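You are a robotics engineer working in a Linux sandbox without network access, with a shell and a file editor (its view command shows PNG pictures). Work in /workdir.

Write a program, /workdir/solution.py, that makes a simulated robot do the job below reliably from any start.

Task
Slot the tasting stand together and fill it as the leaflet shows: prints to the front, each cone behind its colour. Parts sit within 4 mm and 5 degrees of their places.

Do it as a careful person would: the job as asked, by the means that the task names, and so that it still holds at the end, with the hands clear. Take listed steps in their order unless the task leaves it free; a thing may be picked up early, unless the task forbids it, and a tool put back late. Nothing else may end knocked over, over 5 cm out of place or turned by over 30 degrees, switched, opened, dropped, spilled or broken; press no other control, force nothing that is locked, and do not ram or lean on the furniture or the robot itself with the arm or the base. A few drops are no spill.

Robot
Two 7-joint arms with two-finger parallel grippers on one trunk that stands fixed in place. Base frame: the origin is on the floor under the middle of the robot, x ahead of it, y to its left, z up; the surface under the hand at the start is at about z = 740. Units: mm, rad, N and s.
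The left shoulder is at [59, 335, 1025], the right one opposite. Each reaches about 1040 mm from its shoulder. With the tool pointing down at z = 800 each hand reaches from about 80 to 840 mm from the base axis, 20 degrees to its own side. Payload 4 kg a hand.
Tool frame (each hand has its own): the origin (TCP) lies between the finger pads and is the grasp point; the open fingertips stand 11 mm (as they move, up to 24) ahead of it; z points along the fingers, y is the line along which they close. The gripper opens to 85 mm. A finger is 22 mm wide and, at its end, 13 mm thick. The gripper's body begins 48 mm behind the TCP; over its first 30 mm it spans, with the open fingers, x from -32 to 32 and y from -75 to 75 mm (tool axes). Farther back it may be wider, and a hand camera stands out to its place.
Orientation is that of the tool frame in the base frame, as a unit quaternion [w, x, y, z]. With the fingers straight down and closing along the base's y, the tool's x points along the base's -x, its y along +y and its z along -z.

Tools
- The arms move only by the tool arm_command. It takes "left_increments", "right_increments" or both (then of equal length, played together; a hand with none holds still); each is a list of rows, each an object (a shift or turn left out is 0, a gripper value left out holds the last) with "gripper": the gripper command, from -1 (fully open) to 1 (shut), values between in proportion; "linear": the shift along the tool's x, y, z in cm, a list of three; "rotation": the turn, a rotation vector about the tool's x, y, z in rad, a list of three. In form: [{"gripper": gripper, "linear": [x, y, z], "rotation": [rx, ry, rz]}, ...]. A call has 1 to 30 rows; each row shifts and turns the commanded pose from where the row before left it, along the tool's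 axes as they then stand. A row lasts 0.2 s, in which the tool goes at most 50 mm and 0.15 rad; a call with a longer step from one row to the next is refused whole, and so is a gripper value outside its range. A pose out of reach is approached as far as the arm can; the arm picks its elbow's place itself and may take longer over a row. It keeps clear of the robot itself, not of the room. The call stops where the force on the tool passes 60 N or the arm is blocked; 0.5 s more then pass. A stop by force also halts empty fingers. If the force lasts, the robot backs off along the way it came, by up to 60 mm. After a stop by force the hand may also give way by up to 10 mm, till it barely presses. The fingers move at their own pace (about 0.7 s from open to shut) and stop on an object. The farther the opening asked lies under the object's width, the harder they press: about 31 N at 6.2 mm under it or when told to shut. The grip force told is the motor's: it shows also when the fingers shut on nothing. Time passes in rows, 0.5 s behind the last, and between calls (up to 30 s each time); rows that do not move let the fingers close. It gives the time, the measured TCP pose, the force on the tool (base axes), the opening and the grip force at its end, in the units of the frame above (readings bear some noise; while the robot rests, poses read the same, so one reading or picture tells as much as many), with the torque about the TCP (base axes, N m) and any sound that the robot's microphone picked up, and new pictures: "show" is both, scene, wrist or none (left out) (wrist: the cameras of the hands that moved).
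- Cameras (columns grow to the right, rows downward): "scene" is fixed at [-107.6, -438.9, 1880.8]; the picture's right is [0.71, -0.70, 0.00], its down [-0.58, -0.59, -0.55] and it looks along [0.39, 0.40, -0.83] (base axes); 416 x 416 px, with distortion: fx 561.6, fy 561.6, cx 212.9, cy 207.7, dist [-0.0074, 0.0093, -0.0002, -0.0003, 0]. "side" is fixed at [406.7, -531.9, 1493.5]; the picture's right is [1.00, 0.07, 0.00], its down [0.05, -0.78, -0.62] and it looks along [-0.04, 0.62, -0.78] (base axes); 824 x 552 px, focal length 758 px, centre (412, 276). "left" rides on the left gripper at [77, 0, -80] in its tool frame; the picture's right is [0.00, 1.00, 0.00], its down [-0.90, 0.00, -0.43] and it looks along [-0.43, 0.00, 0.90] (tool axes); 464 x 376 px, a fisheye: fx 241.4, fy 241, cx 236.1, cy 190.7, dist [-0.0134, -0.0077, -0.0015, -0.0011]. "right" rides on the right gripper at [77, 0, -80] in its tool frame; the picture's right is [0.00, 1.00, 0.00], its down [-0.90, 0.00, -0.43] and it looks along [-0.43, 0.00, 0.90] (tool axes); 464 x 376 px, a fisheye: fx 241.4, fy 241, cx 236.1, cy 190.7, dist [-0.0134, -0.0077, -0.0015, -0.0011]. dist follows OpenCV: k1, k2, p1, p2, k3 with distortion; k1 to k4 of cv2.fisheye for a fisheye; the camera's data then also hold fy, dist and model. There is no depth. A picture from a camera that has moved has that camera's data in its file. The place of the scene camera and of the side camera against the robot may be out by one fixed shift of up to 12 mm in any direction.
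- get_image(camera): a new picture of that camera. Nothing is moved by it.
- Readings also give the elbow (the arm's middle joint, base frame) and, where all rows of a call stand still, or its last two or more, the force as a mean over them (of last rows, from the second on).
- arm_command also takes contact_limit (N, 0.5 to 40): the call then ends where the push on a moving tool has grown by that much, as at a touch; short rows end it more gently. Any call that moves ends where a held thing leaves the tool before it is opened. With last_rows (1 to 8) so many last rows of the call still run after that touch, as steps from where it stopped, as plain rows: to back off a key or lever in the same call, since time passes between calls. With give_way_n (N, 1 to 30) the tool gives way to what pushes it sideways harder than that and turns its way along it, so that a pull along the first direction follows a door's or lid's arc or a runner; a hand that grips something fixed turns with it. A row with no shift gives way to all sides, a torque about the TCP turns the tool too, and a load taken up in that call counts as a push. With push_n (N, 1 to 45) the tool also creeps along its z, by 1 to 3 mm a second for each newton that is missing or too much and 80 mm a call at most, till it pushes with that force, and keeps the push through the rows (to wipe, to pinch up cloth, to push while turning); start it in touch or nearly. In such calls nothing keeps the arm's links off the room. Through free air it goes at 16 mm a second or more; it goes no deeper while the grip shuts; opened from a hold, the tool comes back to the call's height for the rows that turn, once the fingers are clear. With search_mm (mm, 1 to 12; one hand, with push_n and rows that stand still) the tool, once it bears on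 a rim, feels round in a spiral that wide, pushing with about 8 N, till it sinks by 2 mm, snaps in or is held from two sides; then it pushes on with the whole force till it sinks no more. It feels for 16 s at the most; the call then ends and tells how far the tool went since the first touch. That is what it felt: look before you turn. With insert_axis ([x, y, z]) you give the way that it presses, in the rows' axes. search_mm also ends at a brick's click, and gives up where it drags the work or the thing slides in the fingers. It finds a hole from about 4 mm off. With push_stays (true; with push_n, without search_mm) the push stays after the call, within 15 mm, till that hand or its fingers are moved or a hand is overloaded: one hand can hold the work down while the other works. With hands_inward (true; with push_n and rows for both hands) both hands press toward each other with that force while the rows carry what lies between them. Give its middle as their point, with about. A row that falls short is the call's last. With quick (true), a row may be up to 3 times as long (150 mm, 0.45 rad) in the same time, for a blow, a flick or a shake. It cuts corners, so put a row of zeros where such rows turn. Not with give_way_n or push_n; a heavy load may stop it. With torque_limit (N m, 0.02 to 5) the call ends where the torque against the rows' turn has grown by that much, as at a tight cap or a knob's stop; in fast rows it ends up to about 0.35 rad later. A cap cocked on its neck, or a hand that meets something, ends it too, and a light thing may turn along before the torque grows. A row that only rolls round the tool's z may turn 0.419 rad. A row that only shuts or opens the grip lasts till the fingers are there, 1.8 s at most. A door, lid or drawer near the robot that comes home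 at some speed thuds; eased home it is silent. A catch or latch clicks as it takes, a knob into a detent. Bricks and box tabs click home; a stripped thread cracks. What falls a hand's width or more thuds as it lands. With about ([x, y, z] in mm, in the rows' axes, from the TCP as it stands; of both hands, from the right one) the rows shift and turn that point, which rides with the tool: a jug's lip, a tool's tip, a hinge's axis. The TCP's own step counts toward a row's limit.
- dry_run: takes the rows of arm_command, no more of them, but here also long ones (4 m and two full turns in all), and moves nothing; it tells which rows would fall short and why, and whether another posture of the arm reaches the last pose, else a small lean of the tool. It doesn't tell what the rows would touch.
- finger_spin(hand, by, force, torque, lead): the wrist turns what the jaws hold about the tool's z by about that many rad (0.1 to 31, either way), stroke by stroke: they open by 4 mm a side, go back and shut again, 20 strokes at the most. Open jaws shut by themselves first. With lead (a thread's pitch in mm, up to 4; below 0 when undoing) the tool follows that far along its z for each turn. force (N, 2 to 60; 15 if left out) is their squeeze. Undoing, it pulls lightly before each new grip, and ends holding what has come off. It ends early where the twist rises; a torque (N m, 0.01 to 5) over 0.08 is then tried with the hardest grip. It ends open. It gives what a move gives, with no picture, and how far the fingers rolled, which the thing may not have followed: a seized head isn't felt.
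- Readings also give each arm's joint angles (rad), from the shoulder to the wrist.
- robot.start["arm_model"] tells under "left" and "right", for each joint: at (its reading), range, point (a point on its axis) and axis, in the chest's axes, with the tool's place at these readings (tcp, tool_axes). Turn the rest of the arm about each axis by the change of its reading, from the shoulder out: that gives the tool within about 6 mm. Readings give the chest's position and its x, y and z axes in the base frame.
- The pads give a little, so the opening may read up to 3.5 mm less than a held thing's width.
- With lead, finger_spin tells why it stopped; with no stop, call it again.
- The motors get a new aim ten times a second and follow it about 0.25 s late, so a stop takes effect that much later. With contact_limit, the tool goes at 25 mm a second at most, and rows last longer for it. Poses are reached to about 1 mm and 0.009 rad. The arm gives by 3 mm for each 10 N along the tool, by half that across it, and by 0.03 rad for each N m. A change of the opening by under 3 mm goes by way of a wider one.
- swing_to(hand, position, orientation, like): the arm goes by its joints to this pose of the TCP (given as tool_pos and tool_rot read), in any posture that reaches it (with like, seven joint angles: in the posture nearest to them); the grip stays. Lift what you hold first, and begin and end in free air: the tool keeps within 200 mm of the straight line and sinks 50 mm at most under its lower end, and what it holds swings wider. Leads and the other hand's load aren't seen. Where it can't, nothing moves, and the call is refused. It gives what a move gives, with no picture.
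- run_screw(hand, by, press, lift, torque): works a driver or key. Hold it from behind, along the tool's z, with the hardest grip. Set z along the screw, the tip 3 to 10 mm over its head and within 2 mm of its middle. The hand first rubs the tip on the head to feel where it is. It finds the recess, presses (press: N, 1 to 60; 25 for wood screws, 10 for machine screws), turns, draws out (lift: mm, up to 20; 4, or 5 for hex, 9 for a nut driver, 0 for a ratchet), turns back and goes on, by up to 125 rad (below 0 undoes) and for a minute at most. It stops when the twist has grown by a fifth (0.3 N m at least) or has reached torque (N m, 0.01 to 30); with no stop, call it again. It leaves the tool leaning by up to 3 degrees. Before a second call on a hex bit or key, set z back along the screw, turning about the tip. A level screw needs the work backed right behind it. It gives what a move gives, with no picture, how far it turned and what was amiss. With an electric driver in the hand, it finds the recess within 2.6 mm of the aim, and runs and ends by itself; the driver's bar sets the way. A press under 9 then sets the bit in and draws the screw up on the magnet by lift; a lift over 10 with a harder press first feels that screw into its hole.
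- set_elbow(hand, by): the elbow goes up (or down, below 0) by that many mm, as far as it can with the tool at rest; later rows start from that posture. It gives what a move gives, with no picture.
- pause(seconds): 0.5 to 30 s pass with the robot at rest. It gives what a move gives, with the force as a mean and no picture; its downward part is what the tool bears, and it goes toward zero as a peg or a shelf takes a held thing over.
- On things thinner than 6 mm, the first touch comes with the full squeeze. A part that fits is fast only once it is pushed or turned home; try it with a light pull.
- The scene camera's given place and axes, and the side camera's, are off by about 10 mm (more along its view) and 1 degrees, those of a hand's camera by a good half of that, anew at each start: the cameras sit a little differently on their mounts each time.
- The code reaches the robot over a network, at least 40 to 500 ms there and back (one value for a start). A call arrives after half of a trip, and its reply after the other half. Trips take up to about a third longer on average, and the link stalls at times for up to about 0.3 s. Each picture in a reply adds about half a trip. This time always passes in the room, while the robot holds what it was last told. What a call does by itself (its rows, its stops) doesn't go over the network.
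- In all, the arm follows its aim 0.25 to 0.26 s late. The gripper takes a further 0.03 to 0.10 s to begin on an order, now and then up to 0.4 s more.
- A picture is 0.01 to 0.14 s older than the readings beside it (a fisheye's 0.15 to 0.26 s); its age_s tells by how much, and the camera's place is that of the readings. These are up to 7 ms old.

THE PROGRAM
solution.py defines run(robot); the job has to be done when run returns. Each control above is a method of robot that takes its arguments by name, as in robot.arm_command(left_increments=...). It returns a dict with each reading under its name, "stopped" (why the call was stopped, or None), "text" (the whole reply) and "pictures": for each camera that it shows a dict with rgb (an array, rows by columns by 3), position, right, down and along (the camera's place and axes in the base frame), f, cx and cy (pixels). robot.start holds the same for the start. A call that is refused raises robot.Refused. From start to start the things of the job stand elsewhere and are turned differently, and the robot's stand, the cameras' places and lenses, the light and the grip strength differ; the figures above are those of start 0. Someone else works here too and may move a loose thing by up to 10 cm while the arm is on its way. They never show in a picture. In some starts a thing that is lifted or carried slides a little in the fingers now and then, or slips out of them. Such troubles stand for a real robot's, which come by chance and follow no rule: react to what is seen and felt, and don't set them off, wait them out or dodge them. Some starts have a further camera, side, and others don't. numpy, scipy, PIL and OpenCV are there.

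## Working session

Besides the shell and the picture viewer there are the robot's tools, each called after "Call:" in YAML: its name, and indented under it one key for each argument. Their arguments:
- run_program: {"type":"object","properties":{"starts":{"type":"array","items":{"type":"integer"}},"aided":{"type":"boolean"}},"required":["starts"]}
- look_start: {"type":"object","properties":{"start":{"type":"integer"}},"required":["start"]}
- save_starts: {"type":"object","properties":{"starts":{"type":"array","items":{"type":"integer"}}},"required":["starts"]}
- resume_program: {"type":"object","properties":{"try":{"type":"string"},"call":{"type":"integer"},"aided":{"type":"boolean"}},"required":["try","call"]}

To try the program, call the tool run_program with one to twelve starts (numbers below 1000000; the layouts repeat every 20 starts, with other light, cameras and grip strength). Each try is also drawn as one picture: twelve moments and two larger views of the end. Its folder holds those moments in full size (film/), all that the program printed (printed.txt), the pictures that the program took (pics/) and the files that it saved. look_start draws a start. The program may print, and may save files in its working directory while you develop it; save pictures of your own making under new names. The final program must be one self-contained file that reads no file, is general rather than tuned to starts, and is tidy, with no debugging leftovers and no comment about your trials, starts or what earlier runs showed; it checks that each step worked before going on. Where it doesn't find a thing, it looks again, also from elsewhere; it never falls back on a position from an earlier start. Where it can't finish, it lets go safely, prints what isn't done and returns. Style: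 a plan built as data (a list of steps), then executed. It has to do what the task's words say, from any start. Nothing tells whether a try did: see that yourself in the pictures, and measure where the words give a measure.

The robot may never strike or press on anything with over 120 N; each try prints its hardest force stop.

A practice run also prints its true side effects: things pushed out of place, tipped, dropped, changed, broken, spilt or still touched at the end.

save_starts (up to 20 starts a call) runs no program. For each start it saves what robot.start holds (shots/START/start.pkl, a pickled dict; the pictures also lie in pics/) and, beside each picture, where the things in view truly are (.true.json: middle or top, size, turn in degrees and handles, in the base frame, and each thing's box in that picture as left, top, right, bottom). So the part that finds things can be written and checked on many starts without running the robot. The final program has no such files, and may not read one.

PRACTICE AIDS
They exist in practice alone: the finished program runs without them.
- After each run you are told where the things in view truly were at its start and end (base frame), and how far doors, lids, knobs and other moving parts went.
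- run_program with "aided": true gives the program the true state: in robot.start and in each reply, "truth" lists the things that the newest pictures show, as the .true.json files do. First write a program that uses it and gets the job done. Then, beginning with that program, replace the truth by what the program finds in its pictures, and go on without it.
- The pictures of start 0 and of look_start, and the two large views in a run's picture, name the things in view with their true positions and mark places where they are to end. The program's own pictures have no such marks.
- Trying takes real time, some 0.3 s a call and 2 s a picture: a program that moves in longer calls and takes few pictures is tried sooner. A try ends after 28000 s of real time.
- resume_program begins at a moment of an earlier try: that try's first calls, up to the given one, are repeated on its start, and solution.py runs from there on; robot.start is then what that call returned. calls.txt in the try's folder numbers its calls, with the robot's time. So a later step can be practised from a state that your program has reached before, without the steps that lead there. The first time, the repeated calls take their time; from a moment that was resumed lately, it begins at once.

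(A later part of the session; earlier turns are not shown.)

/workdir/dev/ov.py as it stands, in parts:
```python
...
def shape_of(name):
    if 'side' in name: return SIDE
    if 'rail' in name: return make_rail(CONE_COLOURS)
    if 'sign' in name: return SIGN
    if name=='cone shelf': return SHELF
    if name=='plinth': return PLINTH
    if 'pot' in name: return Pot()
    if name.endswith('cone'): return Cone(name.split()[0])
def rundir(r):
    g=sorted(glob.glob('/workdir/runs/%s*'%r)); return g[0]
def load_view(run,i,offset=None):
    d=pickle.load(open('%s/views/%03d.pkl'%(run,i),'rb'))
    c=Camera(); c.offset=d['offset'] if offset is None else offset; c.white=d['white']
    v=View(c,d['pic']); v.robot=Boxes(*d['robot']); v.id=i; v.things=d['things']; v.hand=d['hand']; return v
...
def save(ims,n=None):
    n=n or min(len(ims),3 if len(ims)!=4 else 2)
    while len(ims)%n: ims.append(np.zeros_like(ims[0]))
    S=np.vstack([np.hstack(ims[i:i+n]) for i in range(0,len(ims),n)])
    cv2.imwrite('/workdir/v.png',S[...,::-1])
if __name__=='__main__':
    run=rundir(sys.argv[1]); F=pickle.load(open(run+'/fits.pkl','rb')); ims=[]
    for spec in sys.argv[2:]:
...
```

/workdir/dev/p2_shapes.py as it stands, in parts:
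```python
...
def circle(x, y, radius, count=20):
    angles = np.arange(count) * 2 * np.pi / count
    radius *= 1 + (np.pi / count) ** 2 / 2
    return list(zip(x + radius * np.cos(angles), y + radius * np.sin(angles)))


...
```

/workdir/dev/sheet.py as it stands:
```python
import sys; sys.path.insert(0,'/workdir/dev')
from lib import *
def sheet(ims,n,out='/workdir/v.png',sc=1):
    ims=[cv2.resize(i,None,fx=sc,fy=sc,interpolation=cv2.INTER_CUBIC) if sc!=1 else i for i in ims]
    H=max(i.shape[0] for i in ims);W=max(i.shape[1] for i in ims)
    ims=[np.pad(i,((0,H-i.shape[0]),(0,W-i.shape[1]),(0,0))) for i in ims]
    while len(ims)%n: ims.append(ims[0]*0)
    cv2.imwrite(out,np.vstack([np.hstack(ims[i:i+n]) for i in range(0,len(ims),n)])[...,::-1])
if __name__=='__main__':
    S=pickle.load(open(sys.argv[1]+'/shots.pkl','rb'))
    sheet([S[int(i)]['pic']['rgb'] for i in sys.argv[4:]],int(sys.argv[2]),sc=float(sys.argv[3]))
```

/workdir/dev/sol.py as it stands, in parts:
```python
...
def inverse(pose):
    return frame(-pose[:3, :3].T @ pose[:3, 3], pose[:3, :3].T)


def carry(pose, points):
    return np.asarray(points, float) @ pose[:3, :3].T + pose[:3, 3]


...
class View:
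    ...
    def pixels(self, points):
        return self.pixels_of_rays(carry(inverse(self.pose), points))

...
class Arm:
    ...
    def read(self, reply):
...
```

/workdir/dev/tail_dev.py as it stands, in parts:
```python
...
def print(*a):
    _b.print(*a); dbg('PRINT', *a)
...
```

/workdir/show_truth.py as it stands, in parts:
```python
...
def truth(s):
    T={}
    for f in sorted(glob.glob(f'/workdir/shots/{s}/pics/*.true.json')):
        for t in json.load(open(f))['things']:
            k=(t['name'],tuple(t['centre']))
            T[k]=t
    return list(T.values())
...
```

Call:
run_program:
  starts: [0,7]

```text
start 0: the program crashed; ended at 536 s after 201 calls; force stops 0; side effects: stand sign is still touched; picture: runs/011_start0/film.png
truly, at the start (base frame, mm): stand plinth middle [402.0, -9.0, 752.0], turned -92.0 degrees; side board middle [446.0, 304.0, 795.0], turned -75.0 degrees; side board middle [487.0, 315.0, 795.0], turned -75.0 degrees; label rail middle [406.0, 293.0, 771.0], turned -75.0 degrees; sign board middle [528.0, 326.0, 813.0], turned -75.0 degrees; cone shelf middle [260.0, 316.0, 757.0], turned -86.0 degrees; red sample cone middle [451.0, -218.0, 806.0], turned -83.0 degrees; yellow sample cone middle [300.0, -237.0, 806.0], turned -83.0 degrees; green sample cone middle [526.0, -209.0, 806.0], turned -83.0 degrees; blue sample cone middle [375.0, -227.0, 806.0], turned -83.0 degrees; toothpick pot middle [529.0, -5.0, 769.0], turned -116.0 degrees; cone carrier middle [413.0, -223.0, 782.0], turned -83.0 degrees; board rest middle [467.0, 310.0, 752.0], turned -75.0 degrees; leaflet middle [697.0, -14.0, 873.0], turned -92.0 degrees; shelf rest middle [260.0, 316.0, 747.0], turned -86.0 degrees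; cover knob middle [506.0, 500.0, 753.0], turned 90.0 degrees
truly, at the end (base frame, mm): stand plinth middle [403.0, -11.0, 752.0], turned -92.0 degrees; side board middle [417.0, -126.0, 798.0], turned 178.0 degrees; side board middle [426.0, 104.0, 798.0], turned 178.0 degrees; label rail middle [371.0, -9.0, 824.0], turned -92.0 degrees; sign board middle [471.0, -13.0, 897.0], turned -92.0 degrees; cone shelf middle [422.0, -11.0, 842.0], turned -92.0 degrees; red sample cone middle [451.0, -218.0, 806.0], turned -83.0 degrees; yellow sample cone middle [300.0, -237.0, 806.0], turned -83.0 degrees; green sample cone middle [526.0, -209.0, 806.0], turned -83.0 degrees; blue sample cone middle [375.0, -227.0, 806.0], turned -83.0 degrees; toothpick pot middle [529.0, -5.0, 769.0], turned -116.0 degrees; leaflet middle [697.0, -14.0, 873.0], turned -92.0 degrees; cone carrier middle [413.0, -223.0, 782.0], turned -83.0 degrees; board rest middle [466.0, 309.0, 752.0], turned -75.0 degrees; shelf rest middle [260.0, 316.0, 747.0], turned -86.0 degrees
Traceback (most recent call last):
  File "solution.py", line 1498, in run
    try: _run(_Proxy(robot))
         ~~~~^^^^^^^^^^^^^^^
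  File "solution.py", line 1447, in run
    put_down(cell, step, choice)
    ~~~~~~~~^^^^^^^^^^^^^^^^^^^^
  File "solution.py", line 1420, in put_down
    target, lookers = line_up(cell, step, choice.seat, arm)
                      ~~~~~~~^^^^^^^^^^^^^^^^^^^^^^^^^^^^^^
  File "solution.py", line 1382, in line_up
    track_load(cell, arm, views)
    ~~~~~~~~~~^^^^^^^^^^^^^^^^^^
  File "solution.py", line 1294, in track_load
    raise Trouble("can't make out the %s in the hand" % part.name)
<run_path>.Trouble: can't make out the sign board in the hand

start 7: the program crashed; ended at 245 s after 81 calls; force stops 0; side effects: none; picture: runs/011_start7/film.png
truly, at the start (base frame, mm): stand plinth middle [516.0, 12.0, 752.0], turned -92.0 degrees; side board middle [503.0, 362.0, 795.0], turned -98.0 degrees; side board middle [545.0, 356.0, 795.0], turned -98.0 degrees; label rail middle [462.0, 368.0, 771.0], turned -98.0 degrees; sign board middle [586.0, 350.0, 813.0], turned -98.0 degrees; cone shelf middle [315.0, 297.0, 757.0], turned -99.0 degrees; red sample cone middle [460.0, -223.0, 806.0], turned -85.0 degrees; yellow sample cone middle [309.0, -236.0, 806.0], turned -85.0 degrees; green sample cone middle [536.0, -216.0, 806.0], turned -85.0 degrees; blue sample cone middle [385.0, -230.0, 806.0], turned -85.0 degrees; toothpick pot middle [307.0, -3.0, 769.0], turned -169.0 degrees; cone carrier middle [423.0, -226.0, 782.0], turned -85.0 degrees; board rest middle [524.0, 359.0, 752.0], turned -98.0 degrees; shelf rest middle [315.0, 297.0, 747.0], turned -99.0 degrees; leaflet middle [738.0, 4.0, 873.0], turned -92.0 degrees; burnt heating bar middle [336.0, -395.0, 756.0], turned -90.0 degrees
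truly, at the end (base frame, mm): stand plinth middle [510.0, 9.0, 752.0], turned -94.0 degrees; side board middle [523.0, -107.0, 808.0], turned 177.0 degrees; side board middle [545.0, 355.0, 795.0], turned -98.0 degrees; label rail middle [462.0, 367.0, 771.0], turned -98.0 degrees; sign board middle [586.0, 349.0, 813.0], turned -98.0 degrees; cone shelf middle [315.0, 297.0, 757.0], turned -99.0 degrees; red sample cone middle [460.0, -223.0, 806.0], turned -85.0 degrees; yellow sample cone middle [309.0, -236.0, 806.0], turned -85.0 degrees; green sample cone middle [536.0, -216.0, 806.0], turned -85.0 degrees; blue sample cone middle [385.0, -230.0, 806.0], turned -85.0 degrees; toothpick pot middle [307.0, -3.0, 769.0], turned -169.0 degrees; board rest middle [524.0, 358.0, 752.0], turned -98.0 degrees; cone carrier middle [423.0, -226.0, 782.0], turned -85.0 degrees; cover knob middle [556.0, 550.0, 753.0], turned 90.0 degrees; jar lid middle [471.0, 550.0, 746.0], turned 90.0 degrees; leaflet middle [738.0, 4.0, 873.0], turned -92.0 degrees
Traceback (most recent call last):
  File "solution.py", line 1498, in run
    try: _run(_Proxy(robot))
         ~~~~^^^^^^^^^^^^^^^
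  File "solution.py", line 1446, in run
    pick_up(cell, step, choice)
    ~~~~~~~^^^^^^^^^^^^^^^^^^^^
  File "solution.py", line 1344, in pick_up
    raise Moved(part.name)
<run_path>.Moved: rear side board
```

```bash
cd /workdir; python3 - <<'EOF'
def sub(f,a,b,n=1):
    s=open(f).read(); assert a in s,(f,a); open(f,'w').write(s.replace(a,b) if n==0 else s.replace(a,b,n))
EOF
cat > dev/lg.sh <<'EOF'
# lg.sh RUN FROM_PATTERN N
f=$(ls -d /workdir/runs/$1* | head -1)/log.txt
grep -v "^END" $f | sed -e 's/ q \[[^]]*\]//' -e 's/ T \[[^]]*\]//' -e 's/arm_c //' -e "s/{'contact_limit': \([0-9]*\)}/c\1/" -e 's/ q  *$//' -e 's/, / /g' -e 's/  */ /g' | awk -v p="$2" -v n="${3:-60}" '!on && $0 ~ p {on=1} on && n-->0' | grep -v -E "^look|^#[0-9]+ [0-9]+s [lr] 2 \[.*(picture|pics)" | cut -c1-${4:-230}
EOF
bash dev/lg.sh 011_start7 "STEP front" 90 330
```

```text
STEP front side board
#29 116s l 2 [289.9 639.1 1089.9] F [-0.1 -0.8 0.0] w 13.7 0.1
#30 120s l 16 [505.8 363.8 890.4] F [0.1 -1.3 0.5] w 13.7 0.1 
#31 121s l 2 [505.8 364.0 890.5] F [0.4 0.4 -0.6] w 13.7 0.1
 fit#9 front side board [10] [503.6 361.7 745.9|-98.5 t0.4] d [ 3.4 -4.5 -0.4 0.3 0.1 1.4] 0.60/134
#32 123s l 3 c8 [503.1 362.0 891.7] F [-0.6 -0.4 -0.2] w 13.7 0.0
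#33 124s l 3 c8 [503.6 361.0 891.8] F [-0.8 -0.1 0.5] w 13.7 0.0
#34 126s l 3 c8 [503.0 361.5 891.6] F [-0.7 -0.4 0.2] w 13.7 0.0
#35 128s l 3 c8 [503.9 362.5 891.6] F [0.3 0.2 -0.4] w 13.7 0.0
#36 130s l 4 c8 [502.1 361.1 871.8] F [0.0 -0.1 -0.1] w 13.7 0.0
#37 131s l 3 c8 [503.6 362.2 871.2] F [0.0 0.9 -0.7] w 13.7 0.1
#38 133s l 3 c8 [503.1 362.0 871.1] F [-0.2 0.0 0.1] w 13.7 0.0
#39 134s l 3 c8 [502.3 361.8 871.3] F [0.5 -0.6 0.5] w 13.7 0.1
#40 138s l 10 c5 [504.9 362.1 847.8] F [0.5 -1.2 0.5] w 13.7 0.1 
#41 141s l 7 [503.1 360.8 849.3] F [0.4 0.4 0.3] w 5.9 31.4
#42 144s l 10 c12 [502.7 361.0 880.4] F [0.1 0.0 -0.8] w 5.9 30.7 
#43 152s r 25 [290.8 -643.0 1089.0] F [0.7 1.3 0.7] w 85.1 0.0 
#44 157s l 21 [528.7 -102.5 881.0] F [0.3 -0.2 0.0] w 5.9 30.8 
#45 162s r 21 [598.4 -216.2 931.7] F [0.8 0.2 -0.4] w 85.1 0.1 
#46 164s l 2 [528.8 -102.4 881.0] F [0.0 0.2 -1.0] w 5.9 31.0
#47 166s r 2 [598.3 -216.3 931.7] F [-0.1 0.1 -0.1] w 85.1 0.0
 fit#10 plinth [11 12] [516.2 12.2 739.6|-92.7 t0.0] d [-0.1 -0.2 -0.1 0. -0. -0.5] 0.84/148 0.67/111
 fit#11 front side board [11 12] [530.1 -101.6 779.8|177.3 t0.5] d [-0.3 -0.3 2.1 -0.2 -0.2 -0.6] 0.95/87 0.83/128
 off [-0.84 -2.08 12.28 -0.41 -0.26 0. ]
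#48 168s l 4 c8 [529.0 -103.3 869.8] F [0.1 0.2 0.0] w 5.9 31.1
#49 169s l 3 c8 [528.0 -104.1 868.4] F [-0.1 -0.1 0.1] w 5.9 31.0
#50 171s l 3 c8 [527.3 -104.7 868.3] F [-0.2 -0.2 -0.4] w 5.9 31.1
#51 173s l 3 c8 [527.0 -103.1 869.1] F [-0.5 0.7 0.0] w 5.9 30.6
#52 174s l 2 [526.9 -103.1 869.0] F [-1.0 -0.1 0.2] w 5.9 30.8
#53 176s r 2 [598.2 -216.4 931.7] F [-0.2 0.4 -0.7] w 85.1 0.1
 fit#12 plinth [13 14] [516.2 11.9 739.6|-92.6 t0.0] d [0.2 0.1 0. 0. 0. 0.1] 0.88/138 0.75/122
 fit#13 front side board [13 14] [528.6 -102.6 767.8|177.1 t0.2] d [ 0.1 -0.4 0.2 -0.2 0.1 -0.2] 0.93/86 0.92/122
 off [ 0.93 -1.11 0.3 -0.14 0.22 -0.33]
#54 178s l 3 c8 [528.2 -104.7 867.9] F [0.5 -0.4 -0.6] w 5.9 30.5
#55 179s l 3 c8 [529.1 -104.0 868.9] F [-0.2 -0.2 -0.4] w 5.9 30.4
#56 181s l 3 c8 [527.7 -105.1 869.1] F [-0.4 -0.1 -0.4] w 5.9 31.0
#57 182s l 3 c8 [528.0 -103.8 869.0] F [-0.5 0.0 -0.5] w 5.9 31.2
#58 184s l 17 c4 [527.9 -103.8 867.2] F [-0.5 0.4 1.1] w 5.9 30.6 stopped in row 5 (left hand): touch
 short 17.5 early 0.0
#59 202s l 3 {'push_n': 10 'search_mm': 4} [527.2 -108.8 859.7] F [2.9 1.9 6.1] w 5.9 30.8 q the left tool went since the first touch: [-1.2 -4.9 -7.3]
 short 10.0
#60 204s l 7 c10 [527.1 -109.2 859.6] F [0.5 2.9 12.7] w 5.9 30.6
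 short 9.9
#61 206s l 3 [527.1 -109.0 859.6] F [1.3 1.3 9.2] w 5.9 31.0
#62 208s l 4 [527.2 -108.9 859.7] F [-0.1 0.5 -0.2] w 13.7 0.2
#63 211s l 11 c10 [524.4 -109.0 895.9] F [0.6 0.9 -0.3] w 13.7 0.1 
#64 212s l 2 [524.4 -109.0 895.8] F [0.3 -0.1 0.3] w 13.7 0.1
#65 214s r 2 [598.2 -216.4 931.7] F [0.8 -0.2 0.0] w 85.1 0.0
 fit#14 plinth [15 16] [510.9 8.8 739.7|-93.9 t0.0] d [ 3.4 -5.2 0.1 0. 0. -1.3] 0.91/151 0.43/119
 fit#15 front side board [15 16] [523.7 -107.9 752.4|176.4 t0.8] d [-2.1 0.6 3.9 0.3 -0.7 0.3] 0.76/139 0.36/108
 SEATED front side board True [-2.13 0.56 3.86 0.29 -0.73 0.26]
STEP rear side board
#66 219s l 20 [548.4 358.1 892.9] F [-0.8 0.5 0.6] w 13.7 0.0 
#67 221s l 2 [548.5 358.1 893.1] F [0.5 0.2 0.5] w 13.7 0.0
 fit#16 rear side board [17] [545.4 355.5 746.0|81.4 t0.6] d [-2.3 4.2 -0.3 -0.6 0. 1.3] 0.81/123
#68 223s l 3 c8 [545.7 356.2 891.6] F [0.7 -0.2 -0.5] w 13.7 0.0
#69 224s l 3 c8 [544.9 356.1 891.2] F [-0.1 -0.2 0.3] w 13.7 0.0
#70 226s l 3 c8 [544.9 356.1 891.2] F [-0.8 0.4 0.0] w 13.7 0.1
#71 227s l 3 c8 [544.5 356.9 891.2] F [0.1 0.2 0.6] w 13.7 0.1
#72 229s l 4 c8 [546.5 356.3 874.0] F [-0.8 1.1 7.0] w 14.0 1.7
#73 231s l 3 c8 [544.5 356.5 873.4] F [-0.5 1.4 9.5] w 14.7 2.2
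#74 232s l 3 c8 [545.6 356.4 873.1] F [-0.1 2.2 13.3] w 15.5 3.2
#75 234s l 3 c8 [544.3 356.6 872.1] F [-0.2 2.0 13.7] w 16.8 3.9
#76 235s l 3 c8 [543.9 356.5 871.6] F [-0.4 2.1 14.6] w 17.8 3.7
#77 237s l 3 c8 [545.3 356.4 871.9] F [-0.7 3.5 15.6] w 17.8 3.9
#78 238s l 3 c8 [544.8 356.3 871.6] F [-0.1 2.8 15.4] w 18.1 4.2
#79 240s l 3 c8 [545.0 356.2 871.7] F [0.1 3.5 15.2] w 18.1 4.5
#80 242s l 10 c5 [545.7 356.2 872.7] F [-0.4 0.0 5.4] w 15.7 1.2 stopped in row 3 (left hand): touch
#81 245s l 11 [545.4 356.4 914.3] F [0.6 -0.3 -0.4] w 14.0 0.1 
Traceback (most recent call last):
 File "solution.py" line 1498 in run
 try: _run(_Proxy(robot))
 ~~~~^^^^^^^^^^^^^^^
 File "solution.py" line 1446 in run
 pick_up(cell step choice)
 ~~~~~~~^^^^^^^^^^^^^^^^^^^^
 File "solution.py" line 1344 in pick_up
 raise Moved(part.name)
<run_path>.Moved: rear side board
```

```bash
cd /workdir; grep -E "fit#[0-8] |search|END" runs/011_start7/log.txt | cut -c1-220 | head -24; bash dev/lg.sh 011_start0 "STEP front" 400 260 | grep -v -E "c8 |^#[0-9]+ [0-9]+s [lr] 2 " | head -120
```

```text
  search brown 0.72 [516.0 8.0 740.0|88.0 t0.0] 0.6s
  fit#0 plinth [0, 1] [519.4 12.8 740.6|88.1 t0.1] d [ 4.9 -3.3  0.6  0.  -0.   0.1] 0.63/172 0.22/186
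  fit#1 plinth [2, 3, 4, 5, 6, 7, 8, 9] [516.4 12.0 739.6|-92.3 t0.1] d [ 0.8 -3.  -1.   0.   0.  -0.4] 1.00/204 1.00/194 0.94/200 1.00/197 1.00/204 1.00/198 0.97/204 1.00/197
  search ink 0.76 [642.2 16.0 740.0|-94.0 t0.0] 0.9s
  search red 0.70 [588.0 348.0 740.0|-100.0 t0.0] 3.8s
  fit#2 sign board [0, 1, 2, 3, 4, 5, 6, 7, 8, 9] [591.4 349.9 746.3|-99.8 t0.1] d [-2.5  3.   0.3  0.  -0.1  0.2] 0.84/51 0.93/44 0.94/48 0.00/0 0.91/35 1.00/5 0.96/45 0.00/0 0.94/35 0.00/0
  search wood 0.72 [316.0 296.0 740.0|81.0 t0.0] 0.7s
  fit#3 cone shelf [0, 1, 2, 3, 4, 5, 6, 7, 8, 9] [315.8 299.1 753.8|81.1 t0.0] d [ 3.   0.7 -0.2  0.  -0.   0.1] 0.76/153 0.98/212 0.00/0 0.00/0 0.64/66 0.48/61 0.00/0 0.00/0 0.69/90 0.70/61
  search red 1.08 [460.0 -224.0 740.0|0.0 t0.0] 1.0s
  fit#4 red cone [0, 1, 2, 3, 4, 5, 6, 7, 8, 9] [458.9 -222.7 755.9|0.0 t0.1] d [-1.1  1.3  0.4  0.1  0.  -0. ] 0.58/78 0.82/78 0.80/44 0.00/0 0.81/78 0.00/0 0.70/40 0.00/0 0.86/78 0.00/0
  search yellow 0.54 [308.0 -232.0 740.0|0.0 t0.0] 1.4s
  fit#5 yellow cone [0, 1, 2, 3, 4, 5, 6, 7, 8, 9] [306.5 -235.9 755.4|0.0 t0.3] d [-1.5 -3.9 -0.1  0.2  0.2  0. ] 0.64/36 0.76/50 0.00/0 1.00/2 0.00/0 0.00/0 0.00/0 0.00/0 0.00/0 0.00/0
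  search green 1.07 [532.0 -216.0 740.0|0.0 t0.0] 1.8s
  fit#6 green cone [0, 1, 2, 3, 4, 5, 6, 7, 8, 9] [534.7 -216.4 755.4|0.0 t0.3] d [ 2.7 -0.4 -0.1  0.3  0.1 -0. ] 0.44/78 0.74/78 0.86/78 0.00/0 0.82/65 0.00/0 0.87/78 0.00/0 0.77/52 0.00/0
  search blue 0.65 [384.0 -224.0 740.0|0.0 t0.0] 1.8s
  fit#7 blue cone [0, 1, 2, 3, 4, 5, 6, 7, 8, 9] [382.6 -229.2 755.4|-0.0 t0.2] d [-1.4 -5.2 -0.1 -0.1  0.1  0. ] 0.36/36 0.86/78 0.00/0 0.00/0 1.00/13 0.00/0 0.00/0 0.00/0 0.86/21 0.00/0
  search picks 1.13 [309.0 -1.0 740.0|0.0 t0.0] 14.9s
  fit#8 toothpick pot [0, 1, 2, 3, 4, 5, 6, 7, 8, 9] [305.9 -0.9 741.1|0.0 t0.6] d [-3.1  0.1  1.1  0.1  0.6  0. ] 0.68/72 0.85/72 0.00/0 0.82/72 0.92/36 0.82/72 0.00/0 0.83/72 0.88/72 0.78/72
#59 202s arm_c l 3 {'push_n': 10, 'search_mm': 4} [527.2, -108.8, 859.7] F [2.9, 1.9, 6.1] T [0.1, -0.02, -0.09] w 5.9 30.8 q  the left tool went since the first touch: [-1.2, -4.9, -7.3]
END plinth [510.9 8.8 739.7|-93.9 t0.0]
END leaflet [642.2 16.0 740.0|-94.0 t0.0]
END sign board [591.4 349.9 746.3|-99.8 t0.1]
END rack [529.3 360.7 740.3|-99.8 t0.1]
END rear side board [545.4 355.5 746.0|81.4 t0.6]
STEP front side board
#30 120s l 17 [445.9 307.0 892.8] F [-0.1 0.1 -0.8] w 13.7 0.1 
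 fit#9 front side board [10] [447.1 303.3 746.3|-74.8 t0.2] d [ 2.4 0.5 -0.1 0. -0. 0.2] 0.86/138
#44 143s l 10 c5 [444.2 303.9 849.1] F [0.4 -0.4 0.1] w 13.7 0.1 
#45 145s l 7 [446.4 302.6 849.5] F [0.8 -0.6 -0.8] w 5.8 30.3
#46 148s l 10 c12 [447.2 304.9 880.7] F [0.3 0.4 -0.9] w 5.8 29.8 
#47 156s r 24 [288.5 -640.5 1090.9] F [-0.5 -1.7 0.1] w 85.3 0.0 
#48 162s l 21 [416.9 -125.1 881.1] F [-0.1 -0.2 -0.2] w 5.8 29.7 
#49 166s r 16 [421.3 -264.4 1006.8] F [0.2 0.2 -0.1] w 85.3 0.2 
 fit#10 plinth [11 12] [401.9 -9.1 739.8|-91.5 t0.1] d [ 0.5 -0.6 0.1 0. 0. 0. ] 0.99/155 0.88/84
 fit#11 front side board [11 12] [418.9 -124.8 780.0|178.8 t0.5] d [-1. -0.1 2. -0.2 0.2 0.3] 0.85/89 0.80/119
 off [-1.56 0.16 12.42 -0.34 0.15 0.32]
 fit#12 plinth [13 14] [401.6 -9.2 739.9|-91.6 t0.1] d [ 0.1 -0.3 0.1 0. 0. -0.1] 0.99/150 0.89/81
 fit#13 front side board [13 14] [417.7 -124.8 766.8|178.4 t0.3] d [-0.1 -0.2 0.1 -0. 0.1 0.1] 0.88/89 0.83/114
 off [-0.82 0.11 -0.89 0.32 0.12 0.01]
#62 189s l 17 c4 [415.1 -124.7 852.5] F [0.8 0.6 -0.3] w 5.8 30.3 stopped in row 15 (left hand): touch
 short 3.0 early 0.0
#63 206s l 3 {'push_n': 10 'search_mm': 4} [415.5 -125.4 851.1] F [1.6 -0.5 6.9] w 5.8 30.5 q the left tool went since the first touch: [0.5 -0.2 -1.2]
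 short 1.6
#64 208s l 7 c10 [415.3 -126.4 851.0] F [1.6 1.1 13.4] w 5.8 29.7
 short 1.5
#65 210s l 3 [415.3 -125.7 851.2] F [0.3 0.3 9.9] w 5.8 29.8
#66 212s l 4 [415.0 -125.8 851.0] F [0.2 -0.2 0.2] w 14.1 0.0
#67 215s l 11 c10 [414.0 -123.7 887.7] F [0.2 0.6 0.0] w 14.1 0.2 
 fit#14 plinth [15 16] [402.7 -10.7 739.8|-91.8 t0.1] d [ 1.5 1.1 -0.1 0. 0. -0.2] 0.97/145 0.89/80
 fit#15 front side board [15 16] [417.1 -126.3 751.4|178.0 t0.2] d [ 0.3 0.1 2.8 0. 0.1 -0.1] 0.86/116 0.92/103
 SEATED front side board True [ 0.33 0.06 2.76 0.02 0.1 -0.13]
STEP rear side board
#70 223s l 17 [485.3 315.3 893.0] F [0.7 -0.6 -0.2] w 14.1 0.0 
 fit#16 rear side board [17] [488.3 314.9 746.5|-74.7 t0.6] d [1.9 1.3 0. 0.5 0. 0.3] 0.86/138
#83 245s l 10 c5 [485.2 312.7 848.0] F [0.0 -0.6 0.4] w 14.1 0.0 
#84 248s l 8 [487.6 314.5 849.3] F [-1.8 -0.5 0.2] w 6.3 29.8
#85 250s l 10 c12 [486.6 314.8 881.6] F [0.2 -0.2 -1.5] w 6.3 29.4 
#86 255s l 19 [423.5 103.7 881.8] F [0.1 0.1 -0.7] w 6.3 30.0 
#87 259s r 11 [422.6 -26.9 932.6] F [0.5 0.2 0.1] w 85.3 0.0 
 fit#17 plinth [18 19] [402.5 -10.5 739.8|-91.9 t0.1] d [-0.2 -0.1 -0. 0. 0. -0.1] 0.94/130 0.91/104
 fit#18 rear side board [18 19] [424.4 103.7 780.8|178.6 t0.2] d [-0.9 -0. 1.2 -0.2 0.2 0.3] 0.93/88 0.79/130
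 off [ 0.5 0.12 12.69 -0.09 0.05 0.49]
 fit#19 plinth [20 21] [402.6 -10.1 739.9|-92.0 t0.2] d [-0.4 -0. 0. 0. 0. -0.1] 0.90/127 0.96/105
 fit#20 rear side board [20 21] [425.1 104.5 769.2|178.0 t0.3] d [ 0.2 -0. 0.7 -0. -0. -0.1] 0.89/88 0.84/129
 off [-0.07 -0.33 1.05 -0.09 0.04 -0.02]
#94 272s l 17 c4 [424.8 104.6 852.1] F [-0.5 -0.9 1.1] w 6.3 29.6 stopped in row 14 (left hand): touch
 short 2.0 early 0.0
#95 274s l 7 c10 [424.9 104.1 852.1] F [0.0 -0.1 0.7] w 6.3 30.3 q stopped in row 6 (left hand): touch
 short 2.0
#96 276s l 3 [424.9 104.1 852.1] F [-0.5 -0.3 0.0] w 6.3 29.6
#97 278s l 4 [425.0 104.2 852.1] F [-0.8 0.1 0.5] w 14.1 0.1
#98 281s l 11 c10 [424.5 104.0 894.8] F [0.5 -0.3 -1.1] w 14.1 0.0 
 fit#21 plinth [22 23] [403.1 -10.3 739.8|-92.0 t0.2] d [ 0.2 0.5 -0.1 0. 0. 0. ] 0.97/131 0.94/80
 fit#22 rear side board [22 23] [426.1 104.0 751.2|177.7 t0.3] d [-0.6 -0.1 2.1 -0.1 0.1 -0.3] 0.91/115 0.83/118
 SEATED rear side board True [-0.59 -0.07 2.08 -0.09 0.12 -0.32]
STEP label rail
#102 289s l 12 [403.4 296.2 842.1] F [0.5 0.1 -0.5] w 24.0 0.0 
 fit#23 label rail [24] [405.9 294.5 746.4|-74.7 t0.6] d [ 0.2 0.4 0.2 0.5 -0. 0.2] 0.94/88
#116 312s l 11 c5 [405.2 294.6 795.6] F [-0.1 0.3 -0.5] w 24.0 0.0 
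#117 314s l 6 [405.6 294.3 796.9] F [-0.1 0.0 0.4] w 6.0 29.3
#118 317s l 10 c12 [405.6 295.0 828.0] F [0.3 0.0 -0.3] w 6.0 29.7 
#119 326s r 24 [291.0 -644.3 1087.3] F [-0.9 0.2 -0.2] w 85.3 0.0 
#120 331s l 18 [369.7 -7.5 904.8] F [-0.1 0.1 -0.3] w 6.0 29.4 
#121 337s r 23 [483.7 -70.6 1011.1] F [0.0 -0.8 0.3] w 85.3 0.1 
 fit#24 plinth [25 26] [402.8 -10.0 739.7|-92.0 t0.2] d [-0.4 -0.3 -0.1 0. -0. 0. ] 0.97/111 0.96/135
 fit#25 label rail [25 26] [369.2 -7.7 854.2|-92.0 t0.6] d [ 0.9 -0.4 -0.2 -0.4 0.5 0. ] 0.96/45 0.98/109
 fit#26 rear side board [25 26] [425.8 104.4 750.9|177.6 t0.3] d [ 0. -0.1 -0.2 0.5 -0.1 -0.1] 0.90/42 0.87/114
 fit#27 front side board [25 26] [417.0 -125.6 751.0|177.8 t0.2] d [-0.1 -0. -0.3 0.3 -0. -0.1] 0.81/99 0.88/98
 leans [-0.75 -0.46]
 off [-0.65 -2.05 12.57 -0.31 0.44 -0.02]
 fit#28 plinth [27 28] [402.8 -9.9 739.6|-91.9 t0.2] d [-0.1 0.1 -0.1 0. -0. 0.1] 0.99/101 0.97/135
 fit#29 label rail [27 28] [371.8 -8.7 841.2|-91.9 t0.2] d [-0.2 -0.1 0.3 -0.1 -0.1 0.1] 0.95/44 0.92/109
 fit#30 rear side board [27 28] [425.8 104.5 750.8|177.6 t0.2] d [-0. -0. -0. -0.1 -0. -0.1] 0.73/33 0.83/104
 fit#31 front side board [27 28] [417.4 -125.5 750.7|177.8 t0.1] d [-0.2 0. -0.2 -0. -0.1 -0.1] 0.81/101 0.85/98
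 leans [-0.65 -0.35]
 off [ 0.19 0.47 -0.38 -0.12 0.07 0.04]
#134 362s l 30 c4 [370.5 -7.5 850.0] F [0.0 -0.2 0.3] w 6.0 30.2 stopped in row 30 (left hand): touch
 short 1.9 early 0.0
#135 364s l 7 c10 [370.5 -7.8 849.9] F [0.7 0.5 0.1] w 6.0 29.4 q stopped in row 7 (left hand): touch
 short 1.8
#136 366s l 3 [370.5 -7.9 849.9] F [0.7 -1.4 0.1] w 6.0 29.5
#137 368s l 4 [370.4 -7.9 849.9] F [0.0 -0.3 -0.5] w 23.5 0.1
#138 371s l 12 c10 [370.9 -8.0 895.5] F [-0.8 0.4 0.6] w 23.5 0.1 
 fit#32 plinth [29 30] [402.6 -9.9 739.7|-91.9 t0.2] d [-0. -0.2 0.1 0. 0. 0.1] 0.95/99 0.96/79
 fit#33 label rail [29 30] [370.4 -7.9 798.7|-92.0 t0.3] d [-0.6 -0.7 1.1 0. 0.1 -0.1] 1.00/94 0.97/100
 SEATED label rail True [-1.06 -0.67 1.1 0.01 0.15 -0.14]
STEP cone shelf
#142 384s l 25 [288.6 640.9 1090.6] F [0.6 0.7 0.0] w 23.5 0.0 
#143 390s r 25 [260.2 313.5 801.2] F [-0.5 0.1 -1.4] w 62.3 0.0 
 fit#34 cone shelf [31] [261.3 317.4 754.1|-86.1 t0.1] d [-0.4 1.9 -0.4 -0. -0.1 -0.2] 0.84/140
#155 410s r 8 c5 [260.8 312.0 767.1] F [0.1 0.6 -0.1] w 62.3 0.0
#156 412s r 7 [260.7 315.1 767.4] F [0.1 0.9 0.4] w 51.6 30.1
#157 415s r 9 c12 [259.9 315.2 791.6] F [0.4 1.1 -1.0] w 51.6 30.3 
#158 420s r 20 [421.1 -13.4 872.0] F [-0.9 -0.3 -0.5] w 51.6 30.5 
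#160 438s l 30 [325.0 27.0 1120.1] F [-0.8 0.0 -0.4] w 85.3 0.0 
#161 441s l 7 [327.0 -12.8 1041.1] F [0.4 -0.6 -0.1] w 85.3 0.0
 fit#35 plinth [32 33] [403.3 -10.3 739.7|-92.0 t0.2] d [ 0.4 0.7 0. 0. 0. -0.1] 0.82/60 0.96/102
 fit#36 cone shelf [32 33] [421.6 -11.5 857.6|-92.1 t0.4] d [ 0.7 0.2 -1.3 -0.2 -0.2 -0.5] 0.50/94 0.92/151
 fit#37 rear side board [32 33] [426.0 104.2 750.7|177.7 t0.6] d [ 0.4 -0.1 -0.2 0.4 0.1 0.2] 0.64/70 0.69/72
 fit#38 front side board [32 33] [417.5 -126.0 750.7|177.7 t0.1] d [ 0.2 0. -0.1 -0.2 0. 0. ] 0.00/0 0.86/64
 leans [-1.36 -0.1 ]
 off [ 1. -0.05 5.88 -0.44 -0.03 -0.13]
 fit#39 plinth [34 35] [403.3 -10.3 739.7|-92.0 t0.2] d [ 0. 0. -0. 0. -0. 0.] 0.78/59 0.96/104
 fit#40 cone shelf [34 35] [421.4 -9.9 851.8|-91.9 t0.1] d [-0.1 -0. 0.3 -0.1 -0.2 -0.1] 0.59/93 0.93/152
 fit#41 rear side board [34 35] [425.9 104.3 750.5|177.8 t0.5] d [ 0.1 -0.1 -0.3 -0.1 0. 0.1] 0.76/72 0.73/75
 fit#42 front side board [34 35] [417.3 -126.0 750.5|177.8 t0.2] d [ 0.3 -0. -0.1 0.1 0.1 0. ] 0.00/0 0.84/76
 leans [-1.3 -0.2]
 off [-0.54 -0.34 0.04 -0.11 -0.08 0.1 ]
#171 458s r 13 c4 [422.0 -10.8 852.8] F [0.4 -0.9 0.1] w 51.6 30.4 stopped in row 11 (right hand): touch
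 short 0.8 early 0.0
#172 460s r 7 c6 [421.9 -11.4 852.6] F [0.6 -0.6 0.8] w 51.6 30.5 q stopped in row 5 (right hand): touch
 short 0.6
#173 461s r 3 [421.8 -11.6 853.8] F [0.5 -0.1 -0.3] w 51.6 31.2
#174 463s r 4 [421.8 -11.5 853.9] F [1.3 0.1 0.5] w 62.1 0.0
#175 466s r 9 c10 [422.0 -12.9 887.7] F [-0.1 -0.5 -0.3] w 62.1 0.0 
 fit#43 plinth [36 37] [403.3 -10.4 739.6|-92.0 t0.2] d [ 0. 0. -0.1 0. -0. -0. ] 0.80/56 0.90/101
 fit#44 cone shelf [36 37] [422.9 -9.9 837.8|-91.9 t0.1] d [-0.6 1.2 0.2 -0.2 -0.2 0.2] 0.68/133 0.89/156
 SEATED cone shelf True [-1.38 1.17 0.15 -0.18 -0.16 0.15]
STEP sign board
#179 479s l 28 [528.4 329.4 925.5] F [0.6 -0.1 -0.1] w 24.4 0.0 
 fit#45 sign board [38] [526.9 326.5 746.6|-74.7 t0.2] d [ 0.8 -0.4 0.1 -0.3 0. 0.3] 0.95/135
#186 492s l 12 c5 [527.3 326.0 880.3] F [-0.5 -0.3 0.1] w 24.4 0.1 
#187 494s l 7 [526.4 327.4 876.9] F [0.2 -0.2 0.7] w 6.2 29.4
#188 497s l 10 c12 [525.3 325.9 909.2] F [-0.2 -0.3 -1.3] w 6.2 30.3 
```

```bash
cd /workdir/dev; cat > rect.py <<'EOF'
"""rect.py RUN FIT:VIEW ... : the view rectified onto the front face of the fitted part, with its outline"""
from ov import *
def rectified(v,pose,name,x0,x1,z0,z1,S=5,level=None):
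    eye=carry(inverse(pose),v.eye); y=(3 if eye[1]>0 else -3) if level is None else level
    xs=np.arange(x0,x1,1/S); zs=np.arange(z1,z0,-1/S)
    P=np.stack([np.tile(xs,(len(zs),1)),np.full((len(zs),len(xs)),y),np.tile(zs[:,None],(1,len(xs)))],-1)
    px=v.pixels(carry(pose,P)).astype(np.float32)
    im=np.clip(cv2.remap(v.rgb,px,None,cv2.INTER_CUBIC),0,255).astype(np.uint8)
    R=np.array(shape_of(name).rows)[:,:3]
    for p in R[np.abs(R[:,1]-y)<.1]: cv2.circle(im,(int((p[0]-x0)*S),int((z1-p[2])*S)),1,(0,255,255),-1)
    for z in range(int(z0/10)*10,z1,10): cv2.putText(im,str(z),(0,int((z1-z)*S)+4),0,.4,(255,0,255)); cv2.line(im,(25,int((z1-z)*S)),(35,int((z1-z)*S)),(255,0,255))
    for x in range(int(x0/10)*10,x1,10): cv2.line(im,(int((x-x0)*S),0),(int((x-x0)*S),10 if x else 25),(255,0,255))
    return im
if __name__=='__main__':
    ims=[]
    for spec in sys.argv[1:]:
        r,k,i=spec.split(':'); run=rundir(r); F=pickle.load(open(run+'/fits.pkl','rb'))
        name,ids,p0,p1,oth,play,offs=F[int(k)]; v=load_view(run,int(i),offs[ids.index(int(i))])
        ims.append(rectified(v,p1,name,*((-78,78,-10,110,4) if 'side' in name else (-142,142,-10,145,4))))
    save(ims,2 if 'side' in name else 1)
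EOF
python3 rect.py 011_start0:11:12 011_start0:18:19 011_start7:11:12 011_start7:15:16
```

```text
(no output)
```

View /workdir/v.png

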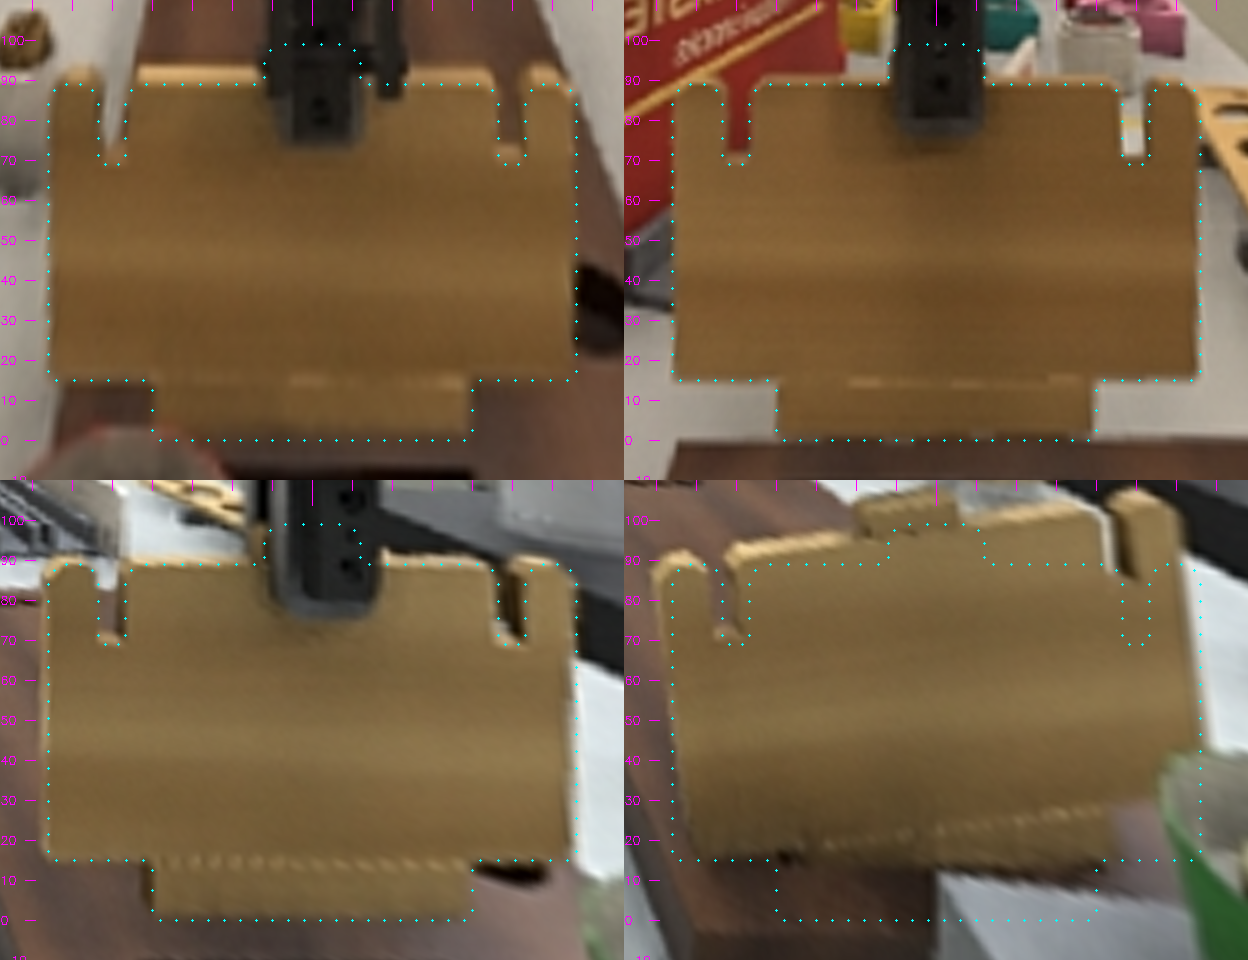

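```bash
cd /workdir/dev; python3 - <<'EOF'
import json
for t in json.load(open('/workdir/shots/0/pics/000_side.true.json'))['things'] if 0 else __import__('world').truth(0):
    print({k:v for k,v in t.items() if k not in('box',)})
EOF
python3 rect.py 011_start0:15:16 011_start0:22:23 ; cp ../v.png ../v2.png;  bash lg.sh 011_start0 "#188" 20 200; python3 ov.py 011_start0 47 44
```

```text
{'name': 'stand plinth', 'centre': [402.0, -9.0, 752.0], 'size': [270.0, 177.0, 24.0], 'yaw': -92.0, 'tilt': 0, 'foot_top_z': [740.0, 764.0]}
{'name': 'side board', 'centre': [446.0, 304.0, 795.0], 'size': [132.0, 6.0, 99.0], 'yaw': -75.0, 'tilt': 0, 'foot_top_z': [746.0, 845.0]}
{'name': 'side board', 'centre': [487.0, 315.0, 795.0], 'size': [132.0, 6.0, 99.0], 'yaw': -75.0, 'tilt': 0, 'foot_top_z': [746.0, 845.0]}
{'name': 'label rail', 'centre': [406.0, 293.0, 771.0], 'size': [262.0, 6.0, 50.0], 'yaw': -75.0, 'tilt': 0, 'foot_top_z': [746.0, 796.0]}
{'name': 'sign board', 'centre': [528.0, 326.0, 813.0], 'size': [262.0, 6.0, 134.0], 'yaw': -75.0, 'tilt': 0, 'foot_top_z': [746.0, 880.0]}
{'name': 'cone shelf', 'centre': [260.0, 316.0, 757.0], 'size': [262.0, 52.0, 6.0], 'yaw': -86.0, 'tilt': 0, 'foot_top_z': [754.0, 760.0]}
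{'name': 'red sample cone', 'centre': [451.0, -218.0, 806.0], 'size': [46.0, 46.0, 100.0], 'yaw': -83.0, 'tilt': 0, 'foot_top_z': [756.0, 856.0]}
{'name': 'yellow sample cone', 'centre': [300.0, -237.0, 806.0], 'size': [46.0, 46.0, 100.0], 'yaw': -83.0, 'tilt': 0, 'foot_top_z': [756.0, 856.0]}
{'name': 'green sample cone', 'centre': [526.0, -209.0, 806.0], 'size': [46.0, 46.0, 100.0], 'yaw': -83.0, 'tilt': 0, 'foot_top_z': [756.0, 856.0]}
{'name': 'blue sample cone', 'centre': [375.0, -227.0, 806.0], 'size': [46.0, 46.0, 100.0], 'yaw': -83.0, 'tilt': 0, 'foot_top_z': [756.0, 856.0]}
{'name': 'toothpick pot', 'centre': [529.0, -5.0, 769.0], 'size': [28.0, 28.0, 58.0], 'yaw': -116.0, 'tilt': 0, 'foot_top_z': [740.0, 798.0]}
{'name': 'cone carrier', 'centre': [413.0, -223.0, 782.0], 'size': [80.0, 300.0, 85.0], 'yaw': -83.0, 'tilt': 0, 'foot_top_z': [740.0, 825.0]}
{'name': 'board rest', 'centre': [467.0, 310.0, 752.0], 'size': [200.0, 170.0, 24.0], 'yaw': -75.0, 'tilt': 0, 'foot_top_z': [740.0, 764.0]}
{'name': 'leaflet', 'centre': [697.0, -14.0, 873.0], 'size': [420.0, 193.0, 265.0], 'yaw': -92.0, 'tilt': 0, 'foot_top_z': [740.0, 1005.0]}
{'name': 'shelf rest', 'centre': [260.0, 316.0, 747.0], 'size': [118.0, 68.0, 14.0], 'yaw': -86.0, 'tilt': 0, 'foot_top_z': [740.0, 754.0]}
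{'name': 'cover knob', 'centre': [506.0, 500.0, 753.0], 'size': [30.0, 30.0, 26.0], 'yaw': 90.0, 'tilt': 0, 'foot_top_z': [740.0, 766.0]}
#188 497s l 10 c12 [525.3 325.9 909.2] F [-0.2 -0.3 -1.3] w 6.2 30.3 
#189 505s r 25 [287.5 -639.8 1086.3] F [0.2 0.2 0.4] w 62.1 0.1 
#190 508s swing r 0 [287.7 -639.8 1086.2] F [0.1 -0.5 -0.3] w 62.1 0.0 
#191 513s l 18 [472.4 -11.3 982.1] F [0.4 0.0 -0.9] w 6.2 29.7 
#192 514s r 2 [287.7 -640.0 1086.1] F [0.2 -0.5 -0.2] w 85.1 0.0
#193 522s r 30 [332.6 -87.5 1121.7] F [-0.2 0.2 0.8] w 85.1 0.1 
#194 525s r 10 [336.2 -13.5 1004.0] F [0.4 0.8 0.0] w 85.1 0.1 
#195 527s l 2 [472.4 -11.3 981.7] F [0.2 1.1 -0.3] w 6.2 30.2
#196 528s r 2 [336.2 -13.5 1004.2] F [0.3 0.0 0.4] w 85.1 0.0
 fit#46 plinth [39 40] [403.1 -9.8 739.7|-92.0 t0.2] d [-0.5 -0.3 0.1 -0. -0. 0. ] 0.96/91 0.82/66
 fit#47 sign board [39 40] [472.4 -10.6 846.9|-92.1 t0.8] d [-1.5 0.3 -4.6 -0.1 0.7 -0. ] 0.69/39 0.55/113
 fit#48 rear side board [39 40] [425.8 104.7 750.4|178.0 t0.3] d [-0.1 0.1 -0.1 -0.7 -0. 0.2] 0.52/21 0.89/81
 fit#49 front side board [39 40] [417.5 -125.4 750.5|177.7 t0.3] d [-0.5 -0.1 -0. 0.2 -0.1 -0. ] 0.54/68 0.74/74
 leans [-0.05 -0.64]
 off [-1.5 0.92 5.14 -0.2 0.63 -0.09]
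#197 530s l 3 c8 [469.7 -11.3 976.7] F [-0.4 0.4 -1.1] w 6.2 30.2
#198 532s l 3 c8 [472.0 -10.8 976.1] F [0.0 -0.4 -0.8] w 6.2 30.2
#199 533s l 3 c8 [471.0 -11.2 976.0] F [-0.3 0.0 -0.8] w 6.2 29.7
```

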